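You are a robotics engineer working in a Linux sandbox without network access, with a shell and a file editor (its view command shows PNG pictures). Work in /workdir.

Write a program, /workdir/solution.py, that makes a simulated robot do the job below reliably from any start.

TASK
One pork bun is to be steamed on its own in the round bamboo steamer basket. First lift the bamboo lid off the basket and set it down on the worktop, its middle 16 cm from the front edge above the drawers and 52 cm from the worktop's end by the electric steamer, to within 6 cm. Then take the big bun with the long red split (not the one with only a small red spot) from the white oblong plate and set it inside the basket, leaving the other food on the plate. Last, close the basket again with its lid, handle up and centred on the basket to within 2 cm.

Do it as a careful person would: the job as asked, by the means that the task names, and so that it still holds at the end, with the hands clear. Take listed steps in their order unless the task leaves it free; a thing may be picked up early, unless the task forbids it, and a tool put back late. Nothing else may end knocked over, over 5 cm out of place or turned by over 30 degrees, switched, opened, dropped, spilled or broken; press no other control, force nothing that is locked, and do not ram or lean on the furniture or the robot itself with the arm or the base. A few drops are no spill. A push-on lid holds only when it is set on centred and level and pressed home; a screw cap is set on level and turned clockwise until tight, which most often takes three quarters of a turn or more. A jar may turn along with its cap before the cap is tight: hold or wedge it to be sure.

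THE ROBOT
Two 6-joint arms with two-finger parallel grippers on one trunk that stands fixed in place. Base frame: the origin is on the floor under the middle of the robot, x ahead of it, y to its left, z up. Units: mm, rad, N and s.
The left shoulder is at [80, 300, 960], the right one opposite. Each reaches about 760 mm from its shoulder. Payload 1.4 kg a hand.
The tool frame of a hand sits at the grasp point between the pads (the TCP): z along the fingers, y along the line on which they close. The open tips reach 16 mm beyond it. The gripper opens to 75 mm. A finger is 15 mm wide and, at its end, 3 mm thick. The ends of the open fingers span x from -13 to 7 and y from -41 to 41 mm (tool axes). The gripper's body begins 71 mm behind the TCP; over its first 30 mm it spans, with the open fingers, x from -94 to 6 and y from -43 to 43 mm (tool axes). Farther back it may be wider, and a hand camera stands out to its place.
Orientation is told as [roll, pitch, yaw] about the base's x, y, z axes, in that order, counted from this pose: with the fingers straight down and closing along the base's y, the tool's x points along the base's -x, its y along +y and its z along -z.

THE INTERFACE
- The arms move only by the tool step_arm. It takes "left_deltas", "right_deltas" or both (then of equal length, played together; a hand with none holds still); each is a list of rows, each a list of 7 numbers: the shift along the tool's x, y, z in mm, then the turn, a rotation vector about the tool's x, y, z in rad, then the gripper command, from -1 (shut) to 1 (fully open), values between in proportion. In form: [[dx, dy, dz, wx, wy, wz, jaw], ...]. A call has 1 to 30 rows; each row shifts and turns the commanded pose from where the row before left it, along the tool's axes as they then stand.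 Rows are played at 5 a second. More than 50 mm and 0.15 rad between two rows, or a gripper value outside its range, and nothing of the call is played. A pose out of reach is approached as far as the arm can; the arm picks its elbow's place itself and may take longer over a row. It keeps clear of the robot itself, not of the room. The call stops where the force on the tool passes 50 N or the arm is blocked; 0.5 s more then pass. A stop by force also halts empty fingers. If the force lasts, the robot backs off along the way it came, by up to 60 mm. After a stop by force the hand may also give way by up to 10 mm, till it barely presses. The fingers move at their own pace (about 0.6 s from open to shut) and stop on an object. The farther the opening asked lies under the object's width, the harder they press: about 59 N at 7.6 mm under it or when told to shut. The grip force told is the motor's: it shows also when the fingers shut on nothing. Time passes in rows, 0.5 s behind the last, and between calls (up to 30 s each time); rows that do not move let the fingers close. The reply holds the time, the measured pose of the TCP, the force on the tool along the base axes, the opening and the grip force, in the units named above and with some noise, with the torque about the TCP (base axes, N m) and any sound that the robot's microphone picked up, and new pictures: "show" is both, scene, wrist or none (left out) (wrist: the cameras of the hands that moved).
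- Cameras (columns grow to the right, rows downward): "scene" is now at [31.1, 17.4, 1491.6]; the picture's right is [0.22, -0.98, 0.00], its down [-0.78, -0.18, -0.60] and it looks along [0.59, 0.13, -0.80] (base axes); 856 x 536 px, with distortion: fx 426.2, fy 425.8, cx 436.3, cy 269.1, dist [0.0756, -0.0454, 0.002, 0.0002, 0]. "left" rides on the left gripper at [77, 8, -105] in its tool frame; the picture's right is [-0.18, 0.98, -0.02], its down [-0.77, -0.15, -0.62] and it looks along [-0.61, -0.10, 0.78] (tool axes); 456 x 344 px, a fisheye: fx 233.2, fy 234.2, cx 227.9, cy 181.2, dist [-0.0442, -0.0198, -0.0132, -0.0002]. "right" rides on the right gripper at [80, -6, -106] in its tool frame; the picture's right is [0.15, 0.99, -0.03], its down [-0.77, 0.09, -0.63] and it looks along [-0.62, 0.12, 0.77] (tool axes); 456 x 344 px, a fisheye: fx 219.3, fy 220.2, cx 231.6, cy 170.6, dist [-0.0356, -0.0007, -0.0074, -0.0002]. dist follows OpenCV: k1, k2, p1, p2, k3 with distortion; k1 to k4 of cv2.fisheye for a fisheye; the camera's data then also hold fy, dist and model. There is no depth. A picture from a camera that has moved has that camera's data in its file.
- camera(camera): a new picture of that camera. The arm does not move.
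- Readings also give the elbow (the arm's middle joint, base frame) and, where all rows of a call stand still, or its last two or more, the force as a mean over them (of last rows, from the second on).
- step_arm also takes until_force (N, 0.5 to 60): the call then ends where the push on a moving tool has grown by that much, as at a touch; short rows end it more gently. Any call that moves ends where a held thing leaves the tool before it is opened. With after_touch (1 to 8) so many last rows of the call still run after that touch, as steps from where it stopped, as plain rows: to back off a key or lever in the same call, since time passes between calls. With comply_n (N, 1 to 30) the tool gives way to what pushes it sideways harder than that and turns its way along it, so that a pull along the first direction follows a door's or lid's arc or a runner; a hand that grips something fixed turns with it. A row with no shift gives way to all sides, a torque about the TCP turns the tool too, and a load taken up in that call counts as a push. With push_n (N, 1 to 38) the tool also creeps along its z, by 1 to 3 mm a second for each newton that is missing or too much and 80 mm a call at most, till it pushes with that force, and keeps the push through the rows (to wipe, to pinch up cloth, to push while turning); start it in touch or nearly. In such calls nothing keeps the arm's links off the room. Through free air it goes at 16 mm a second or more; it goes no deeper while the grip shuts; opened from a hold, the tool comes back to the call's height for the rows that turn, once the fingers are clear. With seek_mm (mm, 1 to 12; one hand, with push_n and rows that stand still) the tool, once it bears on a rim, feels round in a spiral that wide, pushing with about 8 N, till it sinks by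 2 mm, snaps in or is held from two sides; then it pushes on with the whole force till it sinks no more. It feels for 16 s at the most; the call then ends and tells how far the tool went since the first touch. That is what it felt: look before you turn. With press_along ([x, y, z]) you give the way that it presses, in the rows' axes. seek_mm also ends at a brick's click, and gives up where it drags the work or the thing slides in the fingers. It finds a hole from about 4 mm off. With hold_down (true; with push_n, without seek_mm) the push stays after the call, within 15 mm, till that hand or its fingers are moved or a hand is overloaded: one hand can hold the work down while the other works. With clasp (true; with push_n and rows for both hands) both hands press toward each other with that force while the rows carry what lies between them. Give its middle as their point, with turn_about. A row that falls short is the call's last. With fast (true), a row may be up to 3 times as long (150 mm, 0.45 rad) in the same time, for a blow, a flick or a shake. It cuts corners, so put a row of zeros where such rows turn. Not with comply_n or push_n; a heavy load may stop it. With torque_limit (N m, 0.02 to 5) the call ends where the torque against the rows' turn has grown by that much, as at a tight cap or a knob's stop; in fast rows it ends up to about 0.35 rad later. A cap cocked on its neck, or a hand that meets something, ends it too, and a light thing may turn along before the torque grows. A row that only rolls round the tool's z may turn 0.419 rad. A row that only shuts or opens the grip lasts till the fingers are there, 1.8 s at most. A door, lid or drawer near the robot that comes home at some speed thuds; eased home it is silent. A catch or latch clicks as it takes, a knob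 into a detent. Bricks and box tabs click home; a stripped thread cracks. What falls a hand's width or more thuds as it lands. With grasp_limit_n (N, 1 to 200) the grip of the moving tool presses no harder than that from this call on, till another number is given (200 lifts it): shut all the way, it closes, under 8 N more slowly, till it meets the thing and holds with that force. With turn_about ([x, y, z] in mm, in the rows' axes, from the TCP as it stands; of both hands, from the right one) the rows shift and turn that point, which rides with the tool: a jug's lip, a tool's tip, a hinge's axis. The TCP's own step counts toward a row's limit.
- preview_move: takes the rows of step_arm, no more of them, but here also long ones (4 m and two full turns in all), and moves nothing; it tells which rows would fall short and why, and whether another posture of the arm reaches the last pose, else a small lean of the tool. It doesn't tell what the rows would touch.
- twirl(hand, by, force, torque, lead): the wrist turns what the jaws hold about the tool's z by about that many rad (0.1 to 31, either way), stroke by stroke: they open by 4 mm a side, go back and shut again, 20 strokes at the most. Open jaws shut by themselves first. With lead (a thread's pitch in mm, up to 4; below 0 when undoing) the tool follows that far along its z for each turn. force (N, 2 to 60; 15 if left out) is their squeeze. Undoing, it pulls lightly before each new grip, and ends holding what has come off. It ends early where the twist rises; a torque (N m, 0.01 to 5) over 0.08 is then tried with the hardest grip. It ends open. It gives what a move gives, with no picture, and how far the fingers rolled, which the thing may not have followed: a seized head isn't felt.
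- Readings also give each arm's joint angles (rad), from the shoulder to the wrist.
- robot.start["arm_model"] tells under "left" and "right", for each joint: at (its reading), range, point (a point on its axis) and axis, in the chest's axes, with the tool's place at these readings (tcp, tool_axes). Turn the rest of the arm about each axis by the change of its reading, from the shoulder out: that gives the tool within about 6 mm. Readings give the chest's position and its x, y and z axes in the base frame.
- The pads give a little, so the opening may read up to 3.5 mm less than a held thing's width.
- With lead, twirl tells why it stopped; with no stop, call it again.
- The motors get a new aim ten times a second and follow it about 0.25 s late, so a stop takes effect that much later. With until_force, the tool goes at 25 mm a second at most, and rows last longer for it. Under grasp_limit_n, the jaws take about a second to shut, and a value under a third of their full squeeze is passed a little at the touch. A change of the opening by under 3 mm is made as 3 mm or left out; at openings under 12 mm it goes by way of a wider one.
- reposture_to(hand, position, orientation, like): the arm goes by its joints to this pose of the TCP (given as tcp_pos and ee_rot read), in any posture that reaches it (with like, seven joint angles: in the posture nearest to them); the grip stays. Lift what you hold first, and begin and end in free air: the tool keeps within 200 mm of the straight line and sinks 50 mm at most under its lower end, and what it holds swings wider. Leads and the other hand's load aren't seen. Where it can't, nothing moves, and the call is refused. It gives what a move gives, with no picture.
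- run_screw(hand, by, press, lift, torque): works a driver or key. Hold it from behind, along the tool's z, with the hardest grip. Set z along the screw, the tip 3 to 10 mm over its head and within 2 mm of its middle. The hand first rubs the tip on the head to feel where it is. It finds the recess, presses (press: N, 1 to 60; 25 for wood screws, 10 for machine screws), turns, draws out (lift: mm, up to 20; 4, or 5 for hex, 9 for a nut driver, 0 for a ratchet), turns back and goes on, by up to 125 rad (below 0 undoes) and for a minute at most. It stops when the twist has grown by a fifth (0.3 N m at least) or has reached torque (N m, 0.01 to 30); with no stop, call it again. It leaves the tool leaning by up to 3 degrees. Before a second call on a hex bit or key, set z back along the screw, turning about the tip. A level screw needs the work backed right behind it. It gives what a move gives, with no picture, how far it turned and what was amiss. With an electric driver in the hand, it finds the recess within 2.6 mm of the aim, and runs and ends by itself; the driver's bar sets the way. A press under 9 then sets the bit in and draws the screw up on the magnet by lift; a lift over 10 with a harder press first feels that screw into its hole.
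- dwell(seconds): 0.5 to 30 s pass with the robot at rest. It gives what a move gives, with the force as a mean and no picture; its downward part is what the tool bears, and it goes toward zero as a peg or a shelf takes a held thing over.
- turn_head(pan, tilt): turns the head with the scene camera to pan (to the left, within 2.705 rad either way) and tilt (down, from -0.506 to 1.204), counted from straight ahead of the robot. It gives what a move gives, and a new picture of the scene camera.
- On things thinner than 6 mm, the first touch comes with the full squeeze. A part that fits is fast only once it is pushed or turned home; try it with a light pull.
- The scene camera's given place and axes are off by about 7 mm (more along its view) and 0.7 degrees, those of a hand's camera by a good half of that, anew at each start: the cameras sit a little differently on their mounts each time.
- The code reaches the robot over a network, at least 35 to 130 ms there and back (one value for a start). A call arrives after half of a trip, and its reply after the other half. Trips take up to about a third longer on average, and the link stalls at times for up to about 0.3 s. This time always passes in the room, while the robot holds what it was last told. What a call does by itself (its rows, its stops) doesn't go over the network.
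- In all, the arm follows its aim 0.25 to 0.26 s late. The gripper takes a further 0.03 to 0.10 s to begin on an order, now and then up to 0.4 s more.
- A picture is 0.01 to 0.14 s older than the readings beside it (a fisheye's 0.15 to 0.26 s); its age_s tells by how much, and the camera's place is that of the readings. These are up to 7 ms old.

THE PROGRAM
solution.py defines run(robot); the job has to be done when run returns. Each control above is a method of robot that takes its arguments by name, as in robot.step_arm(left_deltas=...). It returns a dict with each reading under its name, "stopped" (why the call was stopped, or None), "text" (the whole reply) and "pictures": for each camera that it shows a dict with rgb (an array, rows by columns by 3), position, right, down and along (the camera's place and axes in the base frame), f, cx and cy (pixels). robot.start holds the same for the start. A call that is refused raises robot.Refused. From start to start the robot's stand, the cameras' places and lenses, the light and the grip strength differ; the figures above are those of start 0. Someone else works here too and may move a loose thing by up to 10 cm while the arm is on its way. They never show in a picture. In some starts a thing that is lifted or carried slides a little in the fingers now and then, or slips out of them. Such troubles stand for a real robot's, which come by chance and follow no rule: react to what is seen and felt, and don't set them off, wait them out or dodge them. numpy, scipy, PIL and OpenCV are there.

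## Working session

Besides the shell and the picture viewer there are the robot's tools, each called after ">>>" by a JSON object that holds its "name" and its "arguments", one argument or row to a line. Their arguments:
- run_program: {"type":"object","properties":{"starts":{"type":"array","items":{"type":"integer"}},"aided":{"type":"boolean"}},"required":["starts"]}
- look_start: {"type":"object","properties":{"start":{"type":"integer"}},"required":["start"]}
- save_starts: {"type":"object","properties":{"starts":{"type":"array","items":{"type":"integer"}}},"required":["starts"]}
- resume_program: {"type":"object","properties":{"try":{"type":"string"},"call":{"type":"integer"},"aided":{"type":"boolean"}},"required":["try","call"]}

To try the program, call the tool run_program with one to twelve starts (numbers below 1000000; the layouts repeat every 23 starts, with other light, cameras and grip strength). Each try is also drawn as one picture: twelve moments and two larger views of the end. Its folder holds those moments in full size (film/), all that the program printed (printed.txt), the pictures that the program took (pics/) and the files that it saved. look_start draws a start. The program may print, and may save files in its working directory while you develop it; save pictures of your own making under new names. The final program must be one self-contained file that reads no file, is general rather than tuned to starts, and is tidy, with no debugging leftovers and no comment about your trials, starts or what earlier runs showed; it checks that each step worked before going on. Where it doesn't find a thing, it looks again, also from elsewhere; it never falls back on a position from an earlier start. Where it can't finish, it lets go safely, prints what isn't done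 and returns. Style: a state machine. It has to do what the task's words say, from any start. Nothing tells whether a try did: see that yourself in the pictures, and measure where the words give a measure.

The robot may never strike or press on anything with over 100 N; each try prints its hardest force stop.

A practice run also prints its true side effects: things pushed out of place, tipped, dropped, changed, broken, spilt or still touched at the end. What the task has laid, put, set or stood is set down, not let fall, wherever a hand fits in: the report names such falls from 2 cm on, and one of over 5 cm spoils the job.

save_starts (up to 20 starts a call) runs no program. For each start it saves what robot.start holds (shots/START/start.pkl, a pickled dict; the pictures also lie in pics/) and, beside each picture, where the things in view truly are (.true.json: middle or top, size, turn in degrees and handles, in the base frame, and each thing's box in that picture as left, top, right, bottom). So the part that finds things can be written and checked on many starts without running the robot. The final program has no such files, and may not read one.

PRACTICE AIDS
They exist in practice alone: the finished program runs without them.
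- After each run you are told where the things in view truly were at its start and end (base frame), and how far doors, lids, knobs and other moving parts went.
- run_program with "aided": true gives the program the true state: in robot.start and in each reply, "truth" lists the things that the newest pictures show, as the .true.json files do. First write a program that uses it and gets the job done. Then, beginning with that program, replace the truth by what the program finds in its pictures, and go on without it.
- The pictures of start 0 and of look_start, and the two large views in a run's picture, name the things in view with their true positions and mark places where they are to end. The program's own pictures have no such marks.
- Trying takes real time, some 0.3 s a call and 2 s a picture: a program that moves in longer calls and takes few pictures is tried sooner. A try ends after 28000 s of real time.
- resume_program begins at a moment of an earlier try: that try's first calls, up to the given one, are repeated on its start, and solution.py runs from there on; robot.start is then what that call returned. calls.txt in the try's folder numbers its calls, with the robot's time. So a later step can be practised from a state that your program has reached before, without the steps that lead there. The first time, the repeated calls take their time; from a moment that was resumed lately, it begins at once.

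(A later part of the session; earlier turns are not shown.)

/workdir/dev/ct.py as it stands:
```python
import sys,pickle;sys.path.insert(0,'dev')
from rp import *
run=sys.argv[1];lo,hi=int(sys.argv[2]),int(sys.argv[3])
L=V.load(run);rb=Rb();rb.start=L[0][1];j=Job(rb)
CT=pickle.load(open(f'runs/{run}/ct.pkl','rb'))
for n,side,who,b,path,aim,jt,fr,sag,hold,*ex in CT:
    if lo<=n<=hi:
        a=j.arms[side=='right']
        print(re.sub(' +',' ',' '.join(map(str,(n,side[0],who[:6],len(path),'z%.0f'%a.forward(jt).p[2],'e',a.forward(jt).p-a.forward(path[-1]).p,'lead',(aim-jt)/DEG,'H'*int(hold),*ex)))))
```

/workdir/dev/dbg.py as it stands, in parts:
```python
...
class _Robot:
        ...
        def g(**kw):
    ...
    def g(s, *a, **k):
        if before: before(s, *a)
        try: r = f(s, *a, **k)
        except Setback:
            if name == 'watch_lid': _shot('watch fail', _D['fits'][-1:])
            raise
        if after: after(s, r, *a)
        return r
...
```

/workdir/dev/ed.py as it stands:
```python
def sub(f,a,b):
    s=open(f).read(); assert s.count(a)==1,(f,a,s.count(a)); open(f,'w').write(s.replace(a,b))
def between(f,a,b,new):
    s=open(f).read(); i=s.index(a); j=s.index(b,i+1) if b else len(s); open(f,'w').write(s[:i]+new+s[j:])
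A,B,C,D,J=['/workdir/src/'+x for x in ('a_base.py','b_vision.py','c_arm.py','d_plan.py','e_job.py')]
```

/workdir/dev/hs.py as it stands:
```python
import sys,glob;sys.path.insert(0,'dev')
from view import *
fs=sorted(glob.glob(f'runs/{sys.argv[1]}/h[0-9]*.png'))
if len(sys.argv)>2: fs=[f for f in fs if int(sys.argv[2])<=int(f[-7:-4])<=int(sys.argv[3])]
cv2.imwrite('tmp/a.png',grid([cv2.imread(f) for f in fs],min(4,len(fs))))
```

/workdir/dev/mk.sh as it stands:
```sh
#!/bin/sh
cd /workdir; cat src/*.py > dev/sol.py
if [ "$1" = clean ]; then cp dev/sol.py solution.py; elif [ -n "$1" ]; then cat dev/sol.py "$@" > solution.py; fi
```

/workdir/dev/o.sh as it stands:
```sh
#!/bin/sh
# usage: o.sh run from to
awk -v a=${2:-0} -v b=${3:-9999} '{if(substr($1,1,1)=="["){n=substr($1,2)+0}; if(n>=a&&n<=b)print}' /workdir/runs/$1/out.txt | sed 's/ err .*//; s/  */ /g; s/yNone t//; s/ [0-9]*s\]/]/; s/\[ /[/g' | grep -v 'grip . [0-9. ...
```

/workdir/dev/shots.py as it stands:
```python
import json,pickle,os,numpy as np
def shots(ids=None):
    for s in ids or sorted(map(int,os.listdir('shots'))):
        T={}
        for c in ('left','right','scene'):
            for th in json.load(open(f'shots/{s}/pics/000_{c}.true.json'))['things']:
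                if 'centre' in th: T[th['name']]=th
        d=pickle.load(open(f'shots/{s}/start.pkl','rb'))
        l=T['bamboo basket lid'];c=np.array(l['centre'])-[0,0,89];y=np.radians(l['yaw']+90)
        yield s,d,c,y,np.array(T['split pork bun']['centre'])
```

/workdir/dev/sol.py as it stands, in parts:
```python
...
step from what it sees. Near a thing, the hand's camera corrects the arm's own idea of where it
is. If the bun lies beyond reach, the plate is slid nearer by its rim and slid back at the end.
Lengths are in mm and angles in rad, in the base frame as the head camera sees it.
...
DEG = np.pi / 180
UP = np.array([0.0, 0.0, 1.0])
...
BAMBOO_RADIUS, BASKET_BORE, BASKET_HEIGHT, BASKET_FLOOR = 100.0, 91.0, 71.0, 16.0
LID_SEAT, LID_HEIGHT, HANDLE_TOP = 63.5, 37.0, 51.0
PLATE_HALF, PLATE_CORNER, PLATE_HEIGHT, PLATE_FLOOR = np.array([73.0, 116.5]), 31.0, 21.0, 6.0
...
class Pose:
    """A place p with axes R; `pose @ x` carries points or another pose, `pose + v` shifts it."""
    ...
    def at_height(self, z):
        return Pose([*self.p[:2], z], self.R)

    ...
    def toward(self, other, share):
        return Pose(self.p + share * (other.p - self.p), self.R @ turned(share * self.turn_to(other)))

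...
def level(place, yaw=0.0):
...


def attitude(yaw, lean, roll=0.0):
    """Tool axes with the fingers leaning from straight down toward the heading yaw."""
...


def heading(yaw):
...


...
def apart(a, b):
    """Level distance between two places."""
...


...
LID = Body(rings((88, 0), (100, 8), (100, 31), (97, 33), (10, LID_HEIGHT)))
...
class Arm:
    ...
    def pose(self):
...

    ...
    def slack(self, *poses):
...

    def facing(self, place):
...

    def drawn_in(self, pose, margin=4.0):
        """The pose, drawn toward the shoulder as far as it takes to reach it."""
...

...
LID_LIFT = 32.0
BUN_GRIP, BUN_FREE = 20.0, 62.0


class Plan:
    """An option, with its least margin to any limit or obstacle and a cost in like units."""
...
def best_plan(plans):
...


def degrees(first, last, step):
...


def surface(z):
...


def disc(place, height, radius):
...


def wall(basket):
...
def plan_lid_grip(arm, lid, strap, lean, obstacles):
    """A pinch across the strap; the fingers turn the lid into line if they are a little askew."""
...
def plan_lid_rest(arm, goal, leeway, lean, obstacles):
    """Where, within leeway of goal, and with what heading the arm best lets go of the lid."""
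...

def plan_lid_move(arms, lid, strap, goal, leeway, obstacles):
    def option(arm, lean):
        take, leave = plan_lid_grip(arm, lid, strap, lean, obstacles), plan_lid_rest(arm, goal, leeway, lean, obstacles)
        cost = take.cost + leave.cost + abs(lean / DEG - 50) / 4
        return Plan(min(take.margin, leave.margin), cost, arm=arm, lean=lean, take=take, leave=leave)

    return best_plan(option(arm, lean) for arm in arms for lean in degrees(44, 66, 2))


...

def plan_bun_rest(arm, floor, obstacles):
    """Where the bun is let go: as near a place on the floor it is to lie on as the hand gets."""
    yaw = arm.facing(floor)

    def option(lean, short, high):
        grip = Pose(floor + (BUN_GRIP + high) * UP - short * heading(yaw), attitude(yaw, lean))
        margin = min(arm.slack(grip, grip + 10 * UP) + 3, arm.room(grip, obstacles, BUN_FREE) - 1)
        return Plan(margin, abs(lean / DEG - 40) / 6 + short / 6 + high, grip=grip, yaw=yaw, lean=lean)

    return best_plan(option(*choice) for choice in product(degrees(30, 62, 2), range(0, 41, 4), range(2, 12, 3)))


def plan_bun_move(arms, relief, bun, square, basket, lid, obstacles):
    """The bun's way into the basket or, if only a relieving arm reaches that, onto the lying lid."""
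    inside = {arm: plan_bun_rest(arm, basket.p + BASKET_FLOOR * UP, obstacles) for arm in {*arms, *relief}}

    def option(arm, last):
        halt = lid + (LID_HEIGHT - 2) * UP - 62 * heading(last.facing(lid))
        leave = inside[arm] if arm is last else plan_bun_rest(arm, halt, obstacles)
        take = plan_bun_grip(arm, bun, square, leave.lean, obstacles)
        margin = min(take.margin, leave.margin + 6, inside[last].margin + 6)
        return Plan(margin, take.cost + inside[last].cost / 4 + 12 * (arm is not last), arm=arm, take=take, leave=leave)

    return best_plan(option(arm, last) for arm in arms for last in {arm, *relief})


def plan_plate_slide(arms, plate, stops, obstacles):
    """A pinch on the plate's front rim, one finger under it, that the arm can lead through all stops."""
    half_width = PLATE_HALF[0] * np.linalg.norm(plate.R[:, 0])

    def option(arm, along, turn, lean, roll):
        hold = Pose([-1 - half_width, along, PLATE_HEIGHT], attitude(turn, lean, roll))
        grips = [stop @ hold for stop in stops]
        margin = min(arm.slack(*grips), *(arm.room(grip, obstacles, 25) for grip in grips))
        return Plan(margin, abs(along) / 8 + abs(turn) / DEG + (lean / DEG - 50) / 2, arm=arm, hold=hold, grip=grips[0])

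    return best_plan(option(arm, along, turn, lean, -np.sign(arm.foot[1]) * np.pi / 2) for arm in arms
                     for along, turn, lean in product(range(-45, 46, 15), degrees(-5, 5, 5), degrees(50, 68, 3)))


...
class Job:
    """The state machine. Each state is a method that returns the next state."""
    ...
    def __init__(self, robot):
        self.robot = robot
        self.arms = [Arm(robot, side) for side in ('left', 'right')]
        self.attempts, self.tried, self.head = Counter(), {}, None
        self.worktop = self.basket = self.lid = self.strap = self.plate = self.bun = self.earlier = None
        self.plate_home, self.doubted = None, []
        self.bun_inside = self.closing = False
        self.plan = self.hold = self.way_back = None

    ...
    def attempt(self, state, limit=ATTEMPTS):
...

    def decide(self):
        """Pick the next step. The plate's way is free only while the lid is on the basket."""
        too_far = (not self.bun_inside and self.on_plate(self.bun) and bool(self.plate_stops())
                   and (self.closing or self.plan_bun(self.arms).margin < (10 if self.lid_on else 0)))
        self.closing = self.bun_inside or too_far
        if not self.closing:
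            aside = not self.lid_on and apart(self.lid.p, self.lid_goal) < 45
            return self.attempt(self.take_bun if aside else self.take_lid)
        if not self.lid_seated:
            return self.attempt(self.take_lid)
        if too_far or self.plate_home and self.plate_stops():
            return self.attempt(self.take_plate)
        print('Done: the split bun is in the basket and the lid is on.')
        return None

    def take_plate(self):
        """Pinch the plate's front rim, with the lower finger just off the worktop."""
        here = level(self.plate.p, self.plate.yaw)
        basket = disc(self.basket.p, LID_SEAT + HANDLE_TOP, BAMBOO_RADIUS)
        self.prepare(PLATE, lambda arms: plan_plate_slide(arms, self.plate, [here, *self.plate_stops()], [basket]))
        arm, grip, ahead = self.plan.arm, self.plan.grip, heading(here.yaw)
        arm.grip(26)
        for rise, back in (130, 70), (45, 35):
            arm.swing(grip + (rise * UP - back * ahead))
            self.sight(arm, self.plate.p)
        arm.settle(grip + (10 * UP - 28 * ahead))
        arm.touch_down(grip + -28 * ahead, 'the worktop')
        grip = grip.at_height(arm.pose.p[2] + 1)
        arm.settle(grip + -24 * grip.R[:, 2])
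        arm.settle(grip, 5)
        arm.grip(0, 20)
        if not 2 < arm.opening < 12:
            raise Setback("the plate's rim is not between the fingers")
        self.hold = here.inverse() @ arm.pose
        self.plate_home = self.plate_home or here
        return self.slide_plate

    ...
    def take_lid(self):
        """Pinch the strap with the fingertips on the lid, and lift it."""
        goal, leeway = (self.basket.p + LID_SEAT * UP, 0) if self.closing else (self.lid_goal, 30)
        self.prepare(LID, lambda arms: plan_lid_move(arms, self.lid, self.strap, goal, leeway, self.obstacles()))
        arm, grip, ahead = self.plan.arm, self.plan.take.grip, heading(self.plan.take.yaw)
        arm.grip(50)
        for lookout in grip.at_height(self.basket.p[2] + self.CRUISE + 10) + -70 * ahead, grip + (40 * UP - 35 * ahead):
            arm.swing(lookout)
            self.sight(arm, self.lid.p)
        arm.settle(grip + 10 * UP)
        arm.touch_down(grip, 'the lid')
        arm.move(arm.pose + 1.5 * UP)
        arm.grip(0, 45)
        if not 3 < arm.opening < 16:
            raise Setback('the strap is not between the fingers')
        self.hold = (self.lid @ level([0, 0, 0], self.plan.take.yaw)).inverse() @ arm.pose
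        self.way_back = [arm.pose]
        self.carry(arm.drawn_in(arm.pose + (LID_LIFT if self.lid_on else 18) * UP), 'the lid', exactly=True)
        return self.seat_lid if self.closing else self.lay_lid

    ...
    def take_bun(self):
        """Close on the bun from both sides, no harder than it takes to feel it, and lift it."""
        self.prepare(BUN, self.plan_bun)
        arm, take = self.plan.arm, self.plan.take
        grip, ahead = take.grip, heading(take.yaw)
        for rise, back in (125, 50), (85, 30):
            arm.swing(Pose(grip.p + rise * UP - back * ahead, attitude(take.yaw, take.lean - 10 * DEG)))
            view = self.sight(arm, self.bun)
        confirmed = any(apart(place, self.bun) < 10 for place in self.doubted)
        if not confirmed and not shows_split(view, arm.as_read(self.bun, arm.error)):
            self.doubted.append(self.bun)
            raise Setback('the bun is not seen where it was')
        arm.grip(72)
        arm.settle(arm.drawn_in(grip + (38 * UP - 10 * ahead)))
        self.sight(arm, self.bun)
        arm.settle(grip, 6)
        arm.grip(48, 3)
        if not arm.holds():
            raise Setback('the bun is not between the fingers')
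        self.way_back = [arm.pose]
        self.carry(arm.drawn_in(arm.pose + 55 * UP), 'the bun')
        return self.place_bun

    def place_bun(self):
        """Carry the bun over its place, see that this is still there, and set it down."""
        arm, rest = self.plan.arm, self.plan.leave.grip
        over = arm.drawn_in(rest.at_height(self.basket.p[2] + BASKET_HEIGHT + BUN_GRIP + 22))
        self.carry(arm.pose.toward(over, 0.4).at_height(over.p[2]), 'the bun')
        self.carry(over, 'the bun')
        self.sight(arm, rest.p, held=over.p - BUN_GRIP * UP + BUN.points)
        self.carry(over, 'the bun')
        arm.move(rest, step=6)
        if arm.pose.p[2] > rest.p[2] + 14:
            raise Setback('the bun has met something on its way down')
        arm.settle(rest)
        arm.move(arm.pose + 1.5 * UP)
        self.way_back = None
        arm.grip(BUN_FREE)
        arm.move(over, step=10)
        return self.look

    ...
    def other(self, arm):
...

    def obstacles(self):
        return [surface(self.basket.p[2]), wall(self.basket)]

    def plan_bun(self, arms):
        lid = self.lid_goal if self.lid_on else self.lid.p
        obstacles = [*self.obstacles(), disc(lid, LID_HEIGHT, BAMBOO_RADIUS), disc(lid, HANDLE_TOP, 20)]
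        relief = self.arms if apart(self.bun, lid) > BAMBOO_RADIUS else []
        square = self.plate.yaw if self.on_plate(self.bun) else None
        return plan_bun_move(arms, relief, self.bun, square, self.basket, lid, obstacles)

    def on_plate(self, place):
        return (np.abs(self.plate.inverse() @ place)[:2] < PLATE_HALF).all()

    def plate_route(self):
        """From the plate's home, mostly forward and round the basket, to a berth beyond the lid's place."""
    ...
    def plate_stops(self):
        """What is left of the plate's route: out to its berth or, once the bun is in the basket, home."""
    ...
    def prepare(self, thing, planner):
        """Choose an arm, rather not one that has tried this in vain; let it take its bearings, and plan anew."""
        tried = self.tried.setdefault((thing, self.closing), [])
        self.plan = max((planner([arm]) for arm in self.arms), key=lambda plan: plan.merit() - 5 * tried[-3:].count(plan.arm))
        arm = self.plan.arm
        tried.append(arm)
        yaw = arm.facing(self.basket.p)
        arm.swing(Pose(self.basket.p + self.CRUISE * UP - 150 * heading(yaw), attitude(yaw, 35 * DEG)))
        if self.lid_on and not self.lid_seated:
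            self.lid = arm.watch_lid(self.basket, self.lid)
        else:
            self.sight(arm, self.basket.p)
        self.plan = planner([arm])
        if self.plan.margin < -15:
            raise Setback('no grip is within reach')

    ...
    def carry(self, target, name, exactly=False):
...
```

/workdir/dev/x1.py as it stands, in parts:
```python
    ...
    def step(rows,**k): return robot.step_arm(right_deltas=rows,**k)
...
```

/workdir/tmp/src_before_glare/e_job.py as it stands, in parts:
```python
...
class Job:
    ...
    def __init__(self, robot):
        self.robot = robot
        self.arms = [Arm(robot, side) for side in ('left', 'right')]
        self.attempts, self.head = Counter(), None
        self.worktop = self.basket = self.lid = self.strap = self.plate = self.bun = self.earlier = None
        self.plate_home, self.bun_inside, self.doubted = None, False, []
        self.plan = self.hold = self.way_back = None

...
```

>>> {"name": "resume_program", "arguments": {
  "try": "033_start16",
  "call": 74,
  "aided": true
}}

```text
start 16: the program ran to its end; ended at 506 s after 218 calls; force stops 0; side effects: bamboo steamer was pushed out of place; picture: runs/034_start16/film.png
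truly, at the start (base frame, mm): bamboo basket lid middle [452.0, 126.0, 995.0], turned -91.0 degrees; front worktop strip top [423.0, -453.0, 906.0], turned -91.0 degrees; split pork bun middle [629.0, -18.0, 929.0]; bamboo steamer middle [452.0, 126.0, 942.0], turned -91.0 degrees; steamer timer knob middle [633.0, 249.0, 979.0], turned to 0.0 degrees (shut 0.0, open 270.0); keep-warm button middle [640.0, 196.0, 961.0], slid to -0.0 (shut 0.0, open 2.0); start button middle [639.0, 161.0, 961.0], slid to -0.0 (shut 0.0, open 2.0); top middle unit pan drawer middle [532.0, -455.0, 775.0], slid to 0.0 (shut 0.0, open 475.0); top left unit drawer middle [539.0, 95.0, 776.0], slid to 0.0 (shut 0.0, open 475.0)
truly, at the end (base frame, mm): bamboo basket lid middle [382.0, 127.0, 995.0], turned -30.0 degrees; front worktop strip top [423.0, -453.0, 906.0], turned -91.0 degrees; bamboo steamer middle [380.0, 128.0, 942.0], turned -87.0 degrees; top middle unit pan drawer middle [532.0, -455.0, 775.0], slid to 0.0 (shut 0.0, open 475.0); dutch oven lid middle [706.0, -389.0, 1064.0], turned -53.0 degrees
truly, parts that move: steamer timer knob turns from 0 (shut) to 270 (open) degrees: 0 at the start, 0 to 0 on the way, 0 at the end; keep-warm button slides from 0 (shut) to 2 (open) mm: -0 at the start, -0 to -0 on the way, -0 at the end; start button slides from 0 (shut) to 2 (open) mm: -0 at the start, -0 to -0 on the way, -0 at the end; top middle unit pan drawer slides from 0 (shut) to 475 (open) mm: 0 at the start, 0 to 0 on the way, 0 at the end; top left unit drawer slides from 0 (shut) to 475 (open) mm: 0 at the start, 0 to 0 on the way, 0 at the end; left browning dial turns from 0 (shut) to 240 (open) degrees: 48 at the start, 48 to 48 on the way, 48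 at the end; right stop button slides from 0 (shut) to 2 (open) mm: -0 at the start, -0 to -0 on the way, -0 at the end; right browning dial turns from 0 (shut) to 240 (open) degrees: 48 at the start, 48 to 48 on the way, 48 at the end
{'take_bun': 6, 'recover': 5, 'take_lid': 1}
take_bun: the right hand does not get to its place
take_bun: the plate is not seen where it was
take_bun: the bun is not seen where it was
place_bun: the bun is not in the hand
take_bun: the bun is not seen where it was
Done: the split bun is in the basket and the lid is on.
```

```bash
cd /workdir && dev/o.sh 034_start16 0 165 | cut -c1-150; python3 dev/hs.py 034_start16 0 115
```

```text
[1] basket [163.8 -247.7 0. ] lid [164. -248.1 63.4] [-0.4 -0.7] strap -90 plate [376.5 -438. ] 2.4 bun [347.7 -392. 6. ]
[7] basket [182. -300. 0.] lid [171.4 -521. 0. ] [-0. 0.] strap -44 plate [377.4 -437.9] 2.3 bun [346.6 -382.6 6. ]
[7] truth D [163.9 -505.5 38.8] y-47.0 t0 B [341.7 -368. 35.8]  K [177.9 -285.4 48.8] y-92.0 t0
[7] plan_bun_move right m 7 take m7 y-4 l51 leave m14 y41 l36
[7] TAKE_BUN
[7] plan_bun_move left m 8 take m8 y-23 l51 leave m14 y-30 l36
[7] plan_bun_move right m 7 take m7 y-4 l51 leave m14 y41 l36
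[10] mount r [0.8 -2.1 2.2] ['0.70', '0.62']
[10] sight r BASKET True 0.96 0.78 chi 4.5 d [-2.3 -18.1 -20. ]
[10] plan_bun_move right m 12 take m12 y56 l54 leave m14 y41 l36
[13] sight r PLATE True 0.93 0.62 chi 2.3 d [5.5 -0.7 0.7]
[16] sight r PLATE True 0.88 0.61 chi 1.6 d [1.4 -0.3 -3. ]
[24] sight r PLATE True 0.87 0.50 chi 5.4 d [4. -2.1 2.8]
take_bun: the right hand does not get to its place
[30] RECOVER
[36] basket [182. -300. 0.] lid [162.7 -525.4 0.1] [-0.4 0.2] strap -44 plate [377.4 -437.8] 2.3 bun [345.2 -383. 6. ]
[36] truth D [155.9 -509.6 38.8] y-47.0 t0 B [341.7 -368. 35.8]  K [177.9 -285.4 48.8] y-92.0 t0
[36] plan_bun_move right m 13 take m13 y56 l51 leave m14 y41 l36
[36] TAKE_BUN
[36] plan_bun_move left m 9 take m9 y-23 l51 leave m14 y-30 l36
[36] plan_bun_move right m 13 take m13 y56 l51 leave m14 y41 l36
[39] mount l [0. 0. 0.] ['0.68', '0.33']
[39] sight l BASKET True 0.95 0.76 chi 4.6 d [12.4 -18. -8. ]
[39] plan_bun_move left m 9 take m9 y-23 l51 leave m14 y-30 l36
[42] mount l [0. 0. 0.] ['0.69', '0.52']
[42] sight l PLATE True 0.85 0.72 chi 4.7 d [2.3 -5.1 -1.8]
[45] mount l [0. 0. 0.] ['0.64', '0.51']
[45] sight l PLATE True 0.89 0.54 chi 0.6 d [2.6 0.7 -1.7]
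[46] grip l 72 71.9 0.1
[49] sight l PLATE False 0.00 0.83 chi 0.0 d [0. 0. 0.]
take_bun: the plate is not seen where it was
[49] RECOVER
[50] grip l 86.9 74.9 0.1
[55] basket [182.1 -300.1 0. ] lid [162.8 -525.3 0. ] [-0. 0.] strap -46 plate [377.4 -437.8] 2.3 bun [345.5 -382.8 6. ]
[55] truth D [155.9 -509.6 38.8] y-47.0 t0 B [341.7 -368. 35.8]  K [177.9 -285.4 48.8] y-92.0 t0
[55] plan_bun_move left m 13 take m13 y-23 l51 leave m14 y-30 l36
[55] TAKE_BUN
[55] plan_bun_move left m 13 take m13 y-23 l51 leave m14 y-30 l36
[55] plan_bun_move right m 13 take m13 y56 l51 leave m14 y41 l36
[58] mount l [0. 0. 0.] ['0.63', '0.43']
[58] sight l BASKET True 1.00 0.73 chi 1.3 d [-6.6 0.4 -0.4]
[58] plan_bun_move left m 6 take m6 y-23 l51 leave m14 y-30 l36
[61] mount l [0. 0. 0.] ['0.69', '0.49']
[61] sight l PLATE True 0.85 0.72 chi 2.3 d [2.3 -2.2 -1.5]
[64] mount l [0. 0. 0.] ['0.70', '0.51']
[64] sight l PLATE True 0.77 0.62 chi 2.3 d [4.1 -1.2 -0.4]
take_bun: the bun is not seen where it was
[64] RECOVER
[65] grip l 89.9 74.9 0.1
[70] basket [182. -300. 0.] lid [162.8 -525.3 0. ] [-0. 0.] strap -46 plate [377.4 -437.9] 2.3 bun [346.2 -383.1 6. ]
[70] truth D [155.9 -509.6 38.8] y-47.0 t0 B [341.7 -368. 35.8]  K [177.9 -285.4 48.8] y-92.0 t0
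[70] plan_bun_move left m 14 take m14 y-23 l51 leave m14 y-30 l36
[70] TAKE_BUN
[70] plan_bun_move left m 14 take m14 y-23 l51 leave m14 y-30 l36
[70] plan_bun_move right m 14 take m14 y56 l51 leave m14 y41 l36
[73] sight r BASKET True 0.92 0.93 chi 2.3 d [1.6 -3.8 2.5]
[73] plan_bun_move right m 13 take m13 y56 l51 leave m14 y41 l36
[76] sight r PLATE True 0.92 0.78 chi 1.5 d [-4.2 0.8 -2.7]
[79] sight r PLATE True 0.98 0.68 chi 0.3 d [0.9 -1.3 -1.3]
[84] sight r PLATE True 0.92 0.50 chi 1.4 d [-0.1 1.3 -0.3]
[90] settle r [0.8 0.6 6.7] slack 16
[91] grip r 48 47.5 0.6
[92] PLACE_BUN
[96] grip r 41.0 39.3 0.1
[97] grip r 37.5 36.3 0.1
[99] grip r 30.5 29.4 0.2
place_bun: the bun is not in the hand
[101] RECOVER
[107] basket [92.3 -246.6 0. ] lid [163.6 -525.8 0. ] [-0. 0.] strap -42 plate [377.5 -437.8] 2.2 bun [285. -332.5 0. ]
[107] truth D [156.9 -509.6 38.8] y-46.0 t0 B [273.3 -322.5 35.8]  K [87.5 -232.2 48.8] y-87.0 t0
[107] TAKE_BUN
[107] plan_bun_move left m 20 take m26 y-28 l36 leave m14 y-30 l36
[107] plan_bun_move right m 17 take m17 y32 l42 leave m14 y52 l36
[110] sight r BASKET True 0.89 0.93 chi 1.8 d [3.8 1. 1.6]
[110] plan_bun_move right m 18 take m18 y32 l42 leave m14 y52 l36
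[113] sight r PLATE True 0.96 0.88 chi 3.1 d [-5. -0.1 2.5]
[116] sight r PLATE True 0.93 0.85 chi 0.3 d [-1.3 1. -0.2]
take_bun: the bun is not seen where it was
[116] RECOVER
[117] grip r 89.9 74.9 0.1
[122] basket [92.2 -246.5 0. ] lid [163.6 -525.7 0. ] [-0. 0.] strap -42 plate [377.5 -437.9] 2.2 bun [285. -332.5 0. ]
[122] truth D [156.9 -509.6 38.8] y-46.0 t0 B [273.3 -322.5 35.8]  K [87.5 -232.2 48.8] y-87.0 t0
[122] TAKE_BUN
[122] plan_bun_move left m 20 take m26 y-28 l36 leave m14 y-30 l36
[122] plan_bun_move right m 15 take m15 y32 l42 leave m14 y52 l36
[125] mount l [-6.2 0.9 7.7] ['0.67', '0.56']
[125] sight l BASKET True 0.80 0.73 chi 6.1 d [-12. -0.7 4.4]
[125] plan_bun_move left m 20 take m22 y-28 l36 leave m14 y-30 l36
[128] sight l PLATE True 0.94 0.56 chi 1.4 d [-2. -0.5 1.8]
[131] sight l PLATE True 0.88 0.48 chi 0.1 d [0.4 1.1 -0.5]
[140] sight l PLATE True 0.75 0.40 chi 0.8 d [-0.1 1.7 0.7]
[143] grip l 48 48.5 0.8
[145] grip l 44.5 44.6 0.7
[145] PLACE_BUN
[149] sight l BASKET True 0.94 0.42 chi 1.4 d [0.4 4.6 0.8]
[154] spy 44.6 0.9 ('B', [371.0, 132.0, 944.0]) ('K', [379.0, 128.0, 942.0])
[155] grip l 62.0 62.4 0.1
[160] basket [92.2 -246.5 0. ] lid [163.6 -525.8 0. ] [-0. 0.] strap -42 plate [377.6 -437.7] 2.2 bun True
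[160] truth D [156.9 -509.6 38.8] y-46.0 t0 B [85.5 -230.2 47.8]  K [87.5 -232.2 48.8] y-87.0 t0
[160] TAKE_LID
[160] plan_lid_move left m 37 take m42 y-42 l50 leave m37 y-30 l50
[160] plan_lid_move right m 31 take m53 y-42 l50 leave m31 y52 l50
[163] sight l BASKET True 0.94 0.82 chi 1.1 d [-2.1 -1.4 -0.3]
[163] plan_lid_move left m 37 take m41 y-42 l50 leave m37 y-30 l50
```

View /workdir/tmp/a.png

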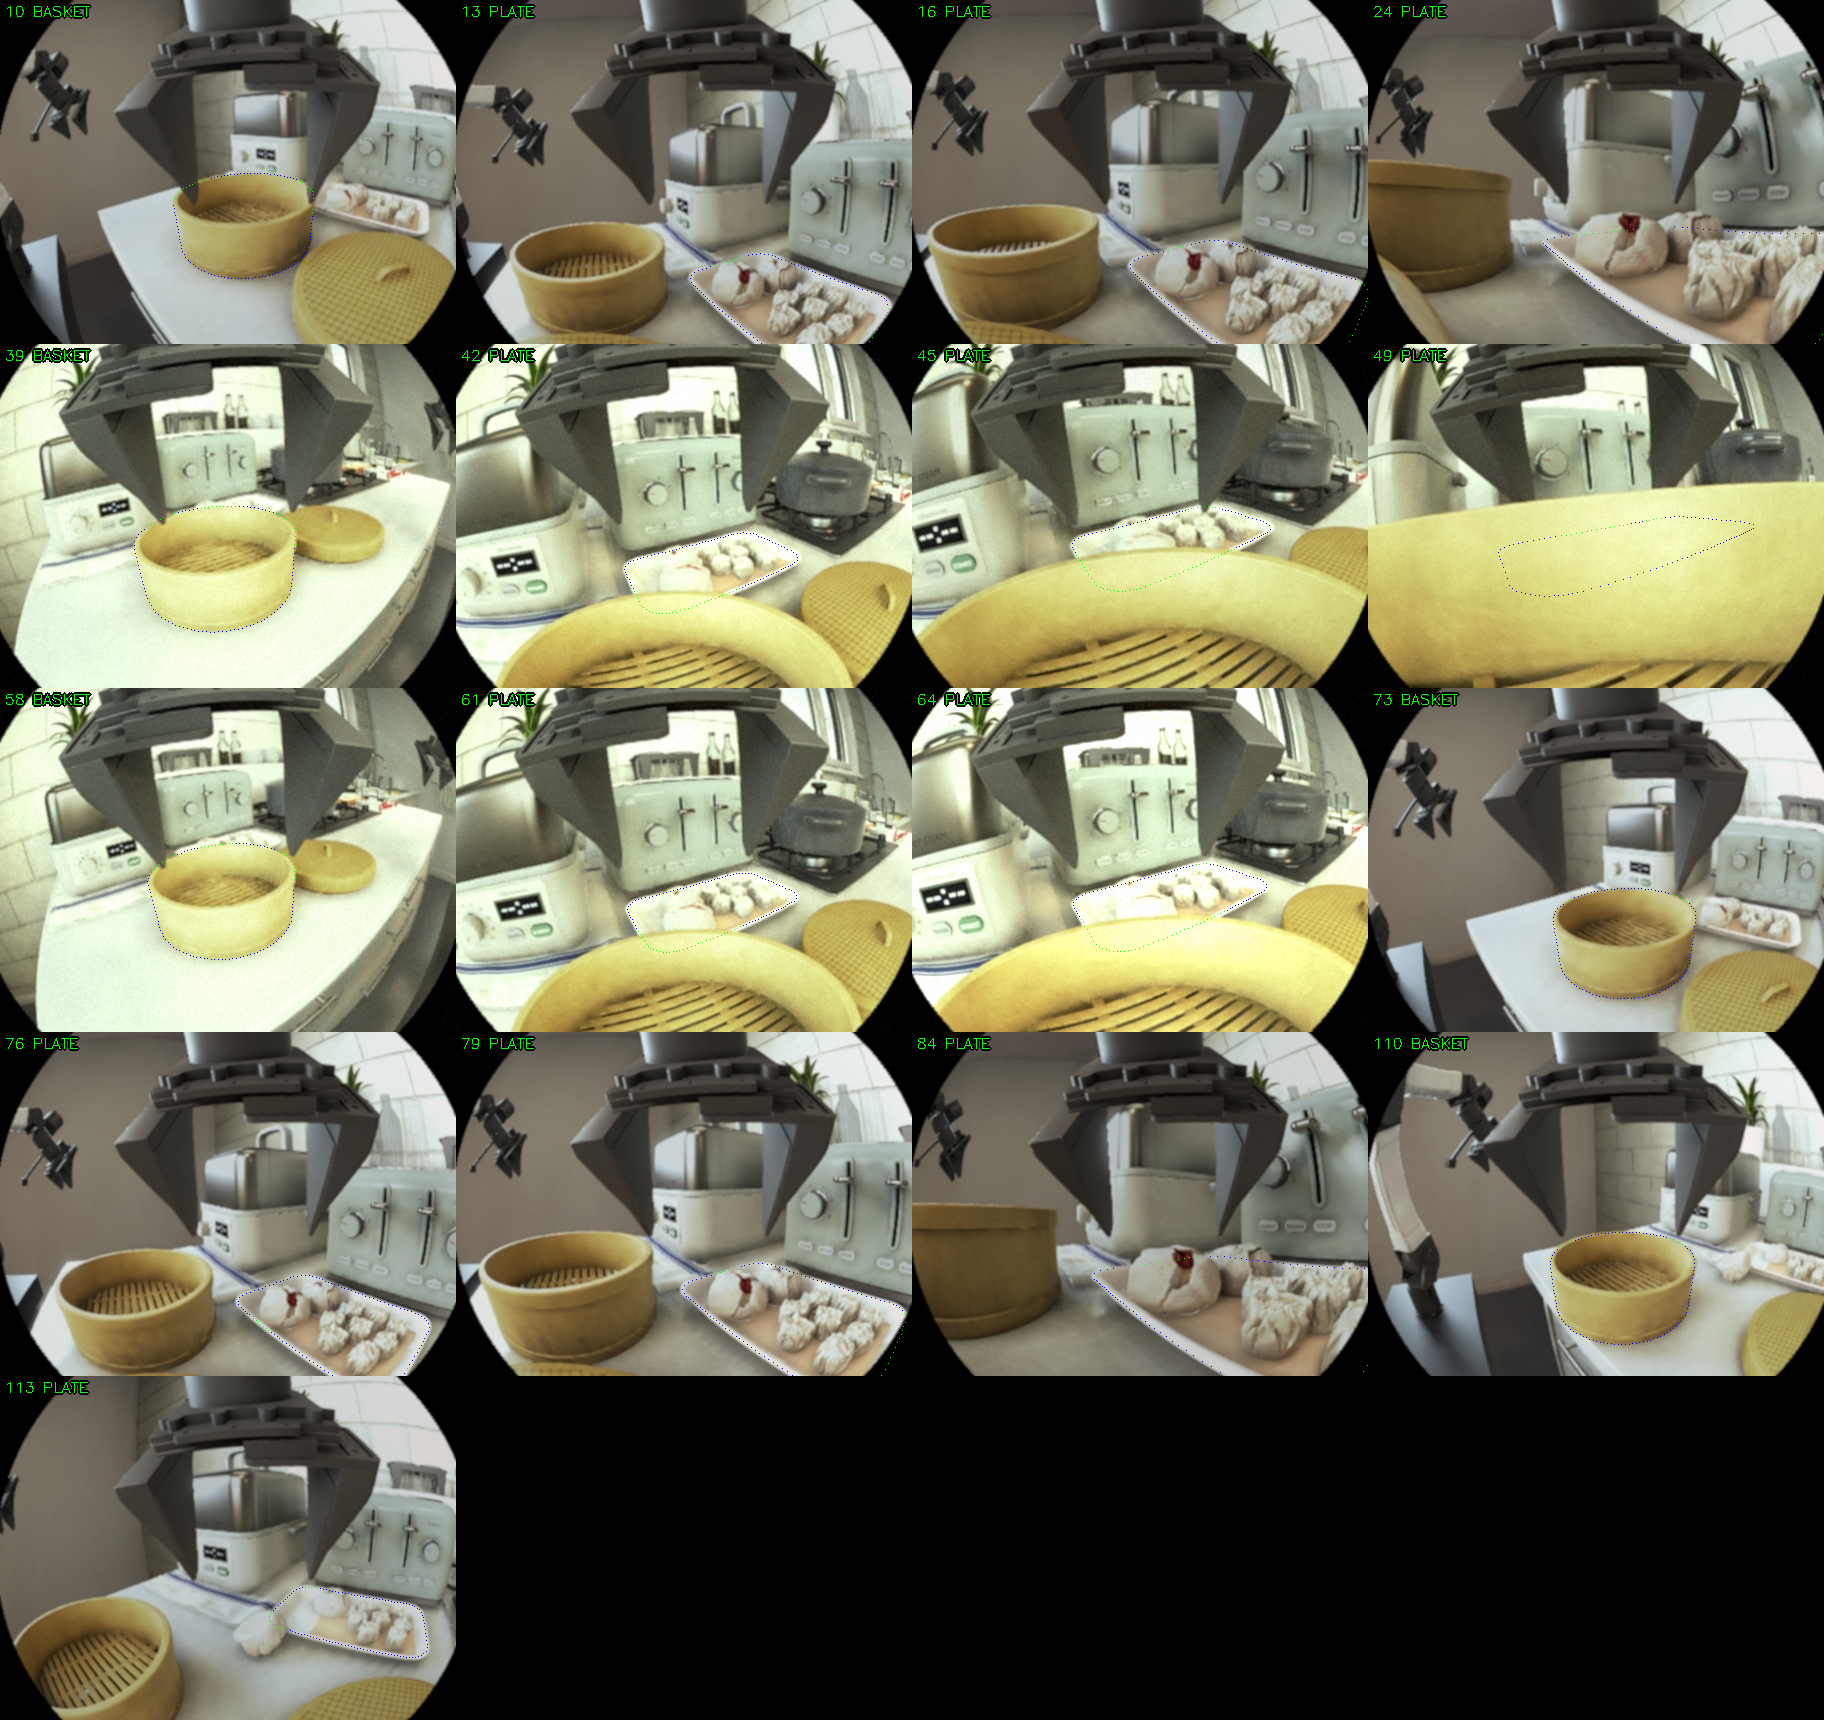

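```bash
cd /workdir && python3 dev/ct.py 034_start16 17 31 | cut -c1-120; python3 dev/ct.py 034_start16 80 106 | cut -c1-120
```

```text
Traceback (most recent call last):
  File "/workdir/dev/ct.py", line 4, in <module>
    L=V.load(run);rb=Rb();rb.start=L[0][1];j=Job(rb)
                                             ~~~^^^^
  File "/workdir/dev/sol.py", line 888, in __init__
    self.arms = [Arm(robot, side) for side in ('left', 'right')]
                 ~~~^^^^^^^^^^^^^
  File "/workdir/dev/sol.py", line 520, in __init__
    camera = self.read.inverse() @ View(robot.start['pictures'][side]).camera
                                        ~~~~~~~~~~~~~~~~~~~~~~~^^^^^^
KeyError: 'left'
Traceback (most recent call last):
  File "/workdir/dev/ct.py", line 4, in <module>
    L=V.load(run);rb=Rb();rb.start=L[0][1];j=Job(rb)
                                             ~~~^^^^
  File "/workdir/dev/sol.py", line 888, in __init__
    self.arms = [Arm(robot, side) for side in ('left', 'right')]
                 ~~~^^^^^^^^^^^^^
  File "/workdir/dev/sol.py", line 520, in __init__
    camera = self.read.inverse() @ View(robot.start['pictures'][side]).camera
                                        ~~~~~~~~~~~~~~~~~~~~~~~^^^^^^
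KeyError: 'left'
```

```bash
cd /workdir && export OMP_NUM_THREADS=1 && cat > tmp/e.py <<'E'
import sys;sys.path.insert(0,'dev')
from ed import *
between(J,"    def decide(self):","        print('Done",'''    def decide(self):
        """Pick the next step. The plate's way is free only while the lid is on the basket."""
        if not self.bun_inside:
            if self.lid_seated and self.plate_stops():
                return self.attempt(self.take_plate)
            if self.lid_on or apart(self.lid.p, self.lid_goal) > 45:
                return self.attempt(self.take_lid)
            return self.attempt(self.take_bun)
        if not self.lid_seated:
            return self.attempt(self.take_lid)
        if self.plate_home and self.plate_stops():
            return self.attempt(self.take_plate)
''')
s=open(J).read().replace("self.bun_inside = self.closing = False","self.bun_inside = False").replace('self.closing','self.bun_inside');open(J,'w').write(s)
sub(J,"self.plate_home, self.doubted = None, []\n        self.bun_inside = False","self.plate_home, self.bun_inside, self.doubted = None, False, []")
between(J,"    def plan_bun(self","    def on_plate(",'''    def plan_bun(self, arm):
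        relief = [self.other(arm)] if apart(self.bun, self.lid.p) > BAMBOO_RADIUS else []
        square = self.plate.yaw if self.on_plate(self.bun) else None
        return plan_bun_move(arm, relief, self.bun, square, self.basket, self.lid.p)

''')
between(J,"    def obstacles(self","    def plan_bun(",'')
sub(J,"lambda arms: plan_plate_slide(arms,","lambda arm: plan_plate_slide(arm,")
sub(J,"        self.prepare(LID, lambda arms: plan_lid_move(arms, self.lid, self.strap, goal, leeway, self.obstacles()))",
"        obstacles = [surface(self.basket.p[2]), wall(self.basket)]\n        self.prepare(LID, lambda arm: plan_lid_move(arm, self.lid, self.strap, goal, leeway, obstacles))")
sub(J,"max((planner([arm]) for arm in self.arms), key","max(map(planner, self.arms), key")
sub(J,"self.plan = planner([arm])","self.plan = planner(arm)")
sub(J,'''        self.carry(arm.drawn_in(arm.pose + 55 * UP), 'the bun')
''','''        self.carry(arm.drawn_in(arm.pose + 25 * UP), 'the bun')
        self.carry(arm.drawn_in(grip.at_height(self.basket.p[2] + BUN_CARRY)), 'the bun')
''')
sub(J,'''        over = arm.drawn_in(rest.at_height(self.basket.p[2] + BASKET_HEIGHT + BUN_GRIP + 22))
        self.carry(arm.pose.toward(over, 0.4).at_height(over.p[2]), 'the bun')
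''','''        over = arm.drawn_in(rest.at_height(self.basket.p[2] + BUN_CARRY))
        self.carry(arm.pose.toward(over, 0.5).at_height(over.p[2]), 'the bun')
''')
sub(D,"BUN_GRIP, BUN_FREE = 20.0, 62.0","BUN_GRIP, BUN_FREE = 20.0, 62.0\nBUN_CARRY = BASKET_HEIGHT + BUN_GRIP + 27")
between(D,"def plan_lid_move(","def plan_bun_rest(",'''def plan_lid_move(arm, lid, strap, goal, leeway, obstacles):
    def option(lean):
        take, leave = plan_lid_grip(arm, lid, strap, lean, obstacles), plan_lid_rest(arm, goal, leeway, lean, obstacles)
        cost = take.cost + leave.cost + abs(lean / DEG - 50) / 4
        return Plan(min(take.margin, leave.margin), cost, arm=arm, take=take, leave=leave)

    return best_plan(option(lean) for lean in degrees(44, 66, 2))


def plan_bun_grip(arm, bun, square, lean_after, obstacles):
    """A grip from both sides, with about the lean it is let go with; among other food, heading `square`."""
    best, freedom = (arm.facing(bun), 20 * DEG) if square is None else (square, 8 * DEG)

    def option(yaw, lean):
        grip = Pose(bun + BUN_GRIP * UP - 3 * heading(yaw), attitude(yaw, lean))
        margin = min(arm.slack(grip, grip + 15 * UP), 1.5 * arm.room(grip, obstacles, arm.WIDEST))
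        cost = ((yaw - best) / freedom) ** 2 + ((lean - lean_after + 5 * DEG) / (10 * DEG)) ** 2
        return Plan(margin, cost, grip=grip, yaw=yaw, lean=lean)

    return best_plan(option(arm.facing(bun) + turn, lean) for turn in degrees(-48, 48, 6) for lean in degrees(21, 54, 3))


''')
between(D,"def plan_bun_move(","    half_width =",'''def plan_bun_move(arm, relief, bun, square, basket, lid):
    """The bun's way into the basket or, if only a relieving arm reaches that, onto the lying lid."""
    around = [surface(basket.p[2]), disc(lid, LID_HEIGHT, BAMBOO_RADIUS), disc(lid, HANDLE_TOP, 20)]
    solid = [*around, disc(basket.p, BASKET_HEIGHT, BAMBOO_RADIUS)]

    def option(last):
        inside = plan_bun_rest(last, basket.p + BASKET_FLOOR * UP, [*around, wall(basket)])
        halt = lid + (LID_HEIGHT - 2) * UP - 62 * heading(last.facing(lid))
        leave = inside if arm is last else plan_bun_rest(arm, halt, solid)
        take = plan_bun_grip(arm, bun, square, leave.lean, solid)
        margin = min(take.margin, leave.margin + 6, inside.margin + 6)
        return Plan(margin, take.cost + inside.cost / 4 + 12 * (arm is not last), arm=arm, take=take, leave=leave)

    return best_plan(option(last) for last in [arm, *relief])


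def plan_plate_slide(arm, plate, stops, obstacles):
    """A pinch on the plate's front rim, one finger under it, that the arm can lead through all stops."""
''')
sub(D,"def option(arm, along, turn, lean, roll):","def option(along, turn, lean):")
sub(D,"    half_width = PLATE_HALF[0] * np.linalg.norm(plate.R[:, 0])\n","    half_width, roll = PLATE_HALF[0] * np.linalg.norm(plate.R[:, 0]), -np.sign(arm.foot[1]) * np.pi / 2\n")
between(D,"    return best_plan(option(arm, along",None,'''    return best_plan(option(*choice) for choice in product(range(-45, 46, 15), degrees(-5, 5, 5), degrees(50, 68, 3)))


''')
sub(A,"is. If the bun lies beyond reach, the plate is slid nearer by its rim and slid back at the end.","is. The bun lies too far back for a good grip, so the plate is first slid nearer by its rim, and\nit is slid back at the end.")
E
python3 tmp/e.py && dev/mk.sh dev/dbg.py && cat > dev/t_plan.py <<'E'
import sys,time;sys.path.insert(0,'dev')
from sol import *
from shots import *
np.set_printoptions(precision=0,suppress=True,linewidth=200)
class Rb: pass
r=lambda x:int(round(x))
lean=lambda g:r(np.arccos(-g.R[2,2])/DEG)
def jobs(ids):
  for s,d,c,y,b in shots(ids):
    rb=Rb();rb.start=d;j=Job(rb);j.basket=Pose(c);w=j.worktop=level(c,y)@Pose([-165,250,0]);j.plate=w@level([374,-439,0],2*DEG)
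    yield s,j
def both(j,f): return best_plan(map(f,j.arms))
def slide(j): return both(j,lambda a:plan_plate_slide(a,j.plate,[j.plate,*j.plate_stops()],[disc(j.basket.p,115,100)]))
if __name__=='__main__':
  for s,j in jobs([int(a) for a in sys.argv[1:]] or range(23)):
    c=j.basket.p;obs=[surface(c[2]),wall(j.basket)];q=slide(j);txt=f'{s} plate {q.arm.side[0]} m{r(q.margin)} al{r(q.hold.p[1])} l{lean(q.hold)}'
    j.plate_home=j.plate;j.plate=j.plate_route()[-1];j.bun=j.worktop@[132,-734,6]
    p=both(j,lambda a:plan_lid_move(a,j.basket+LID_SEAT*UP,j.worktop.yaw+np.pi/2,j.lid_goal,30,obs));j.lid=Pose(p.leave.place)
    q=both(j,j.plan_bun);a=q.arm;rest=q.leave.grip;over=a.drawn_in(rest.at_height(c[2]+BUN_CARRY));up=a.drawn_in(q.take.grip.at_height(c[2]+BUN_CARRY))
    room=min(a.room(a.drawn_in(over.toward(rest,t),0),[wall(j.basket),disc(j.lid.p,37,100)],62) for t in np.linspace(0,1,12))
    print(txt,f'| bun {a.side[0]} take m{r(q.take.margin)} y{r((q.take.yaw-j.worktop.yaw)/DEG)} l{lean(q.take.grip)} in{r(apart(up.p,q.take.grip.p))} leave m{r(q.leave.margin)} l{lean(rest)} sh{r(apart(rest.p,c))} z{r(rest.p[2]-c[2])} over{r(apart(over.p,c))} room{r(room)}')
E
python3 dev/t_plan.py
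```

```text
0 plate r m17 al-30 l50 | bun r take m45 y-1 l42 in0 leave m7 l48 sh0 z38 over33 room8
1 plate r m23 al-45 l50 | bun r take m45 y0 l42 in0 leave m8 l46 sh0 z38 over28 room9
2 plate r m22 al-30 l53 | bun r take m37 y3 l48 in0 leave m4 l54 sh0 z41 over31 room5
3 plate r m25 al-45 l50 | bun r take m48 y0 l30 in0 leave m14 l36 sh0 z38 over32 room15
4 plate r m15 al-30 l50 | bun r take m45 y1 l42 in0 leave m7 l46 sh0 z38 over34 room9
5 plate r m24 al-45 l50 | bun r take m48 y2 l30 in0 leave m14 l36 sh0 z38 over15 room15
6 plate r m19 al-45 l65 | bun r take m15 y-1 l51 in0 leave m0 l62 sh4 z47 over36 room1
7 plate r m13 al-30 l50 | bun r take m48 y1 l30 in0 leave m14 l36 sh0 z38 over30 room15
8 plate r m25 al-45 l50 | bun r take m47 y1 l36 in0 leave m11 l42 sh0 z38 over29 room12
9 plate r m13 al-30 l50 | bun r take m47 y0 l36 in0 leave m11 l42 sh0 z38 over23 room12
10 plate r m14 al-30 l50 | bun r take m45 y1 l42 in0 leave m7 l46 sh0 z38 over36 room9
11 plate r m15 al-30 l50 | bun r take m47 y0 l36 in0 leave m18 l40 sh241 z57 over241 room24
12 plate r m20 al-30 l62 | bun r take m23 y-1 l45 in18 leave m8 l46 sh0 z38 over25 room9
13 plate r m12 al-30 l50 | bun r take m45 y0 l42 in0 leave m8 l46 sh0 z38 over31 room9
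14 plate r m13 al-30 l50 | bun r take m48 y2 l30 in0 leave m14 l36 sh0 z38 over10 room15
15 plate r m14 al-30 l50 | bun r take m21 y3 l51 in0 leave m2 l58 sh0 z44 over32 room3
16 plate r m17 al-45 l50 | bun r take m48 y-2 l30 in0 leave m14 l36 sh0 z38 over30 room15
17 plate r m19 al-30 l50 | bun r take m47 y-2 l33 in0 leave m13 l38 sh0 z38 over27 room14
18 plate r m13 al-30 l50 | bun r take m20 y3 l51 in0 leave m2 l60 sh0 z47 over25 room3
19 plate r m15 al-45 l50 | bun r take m47 y-1 l33 in0 leave m13 l38 sh0 z38 over22 room14
20 plate r m25 al-45 l50 | bun r take m48 y2 l30 in0 leave m14 l36 sh0 z38 over18 room15
21 plate r m24 al-45 l50 | bun r take m47 y1 l36 in0 leave m12 l40 sh0 z38 over21 room13
22 plate r m17 al-30 l50 | bun r take m47 y-2 l33 in0 leave m13 l38 sh0 z38 over30 room14
```

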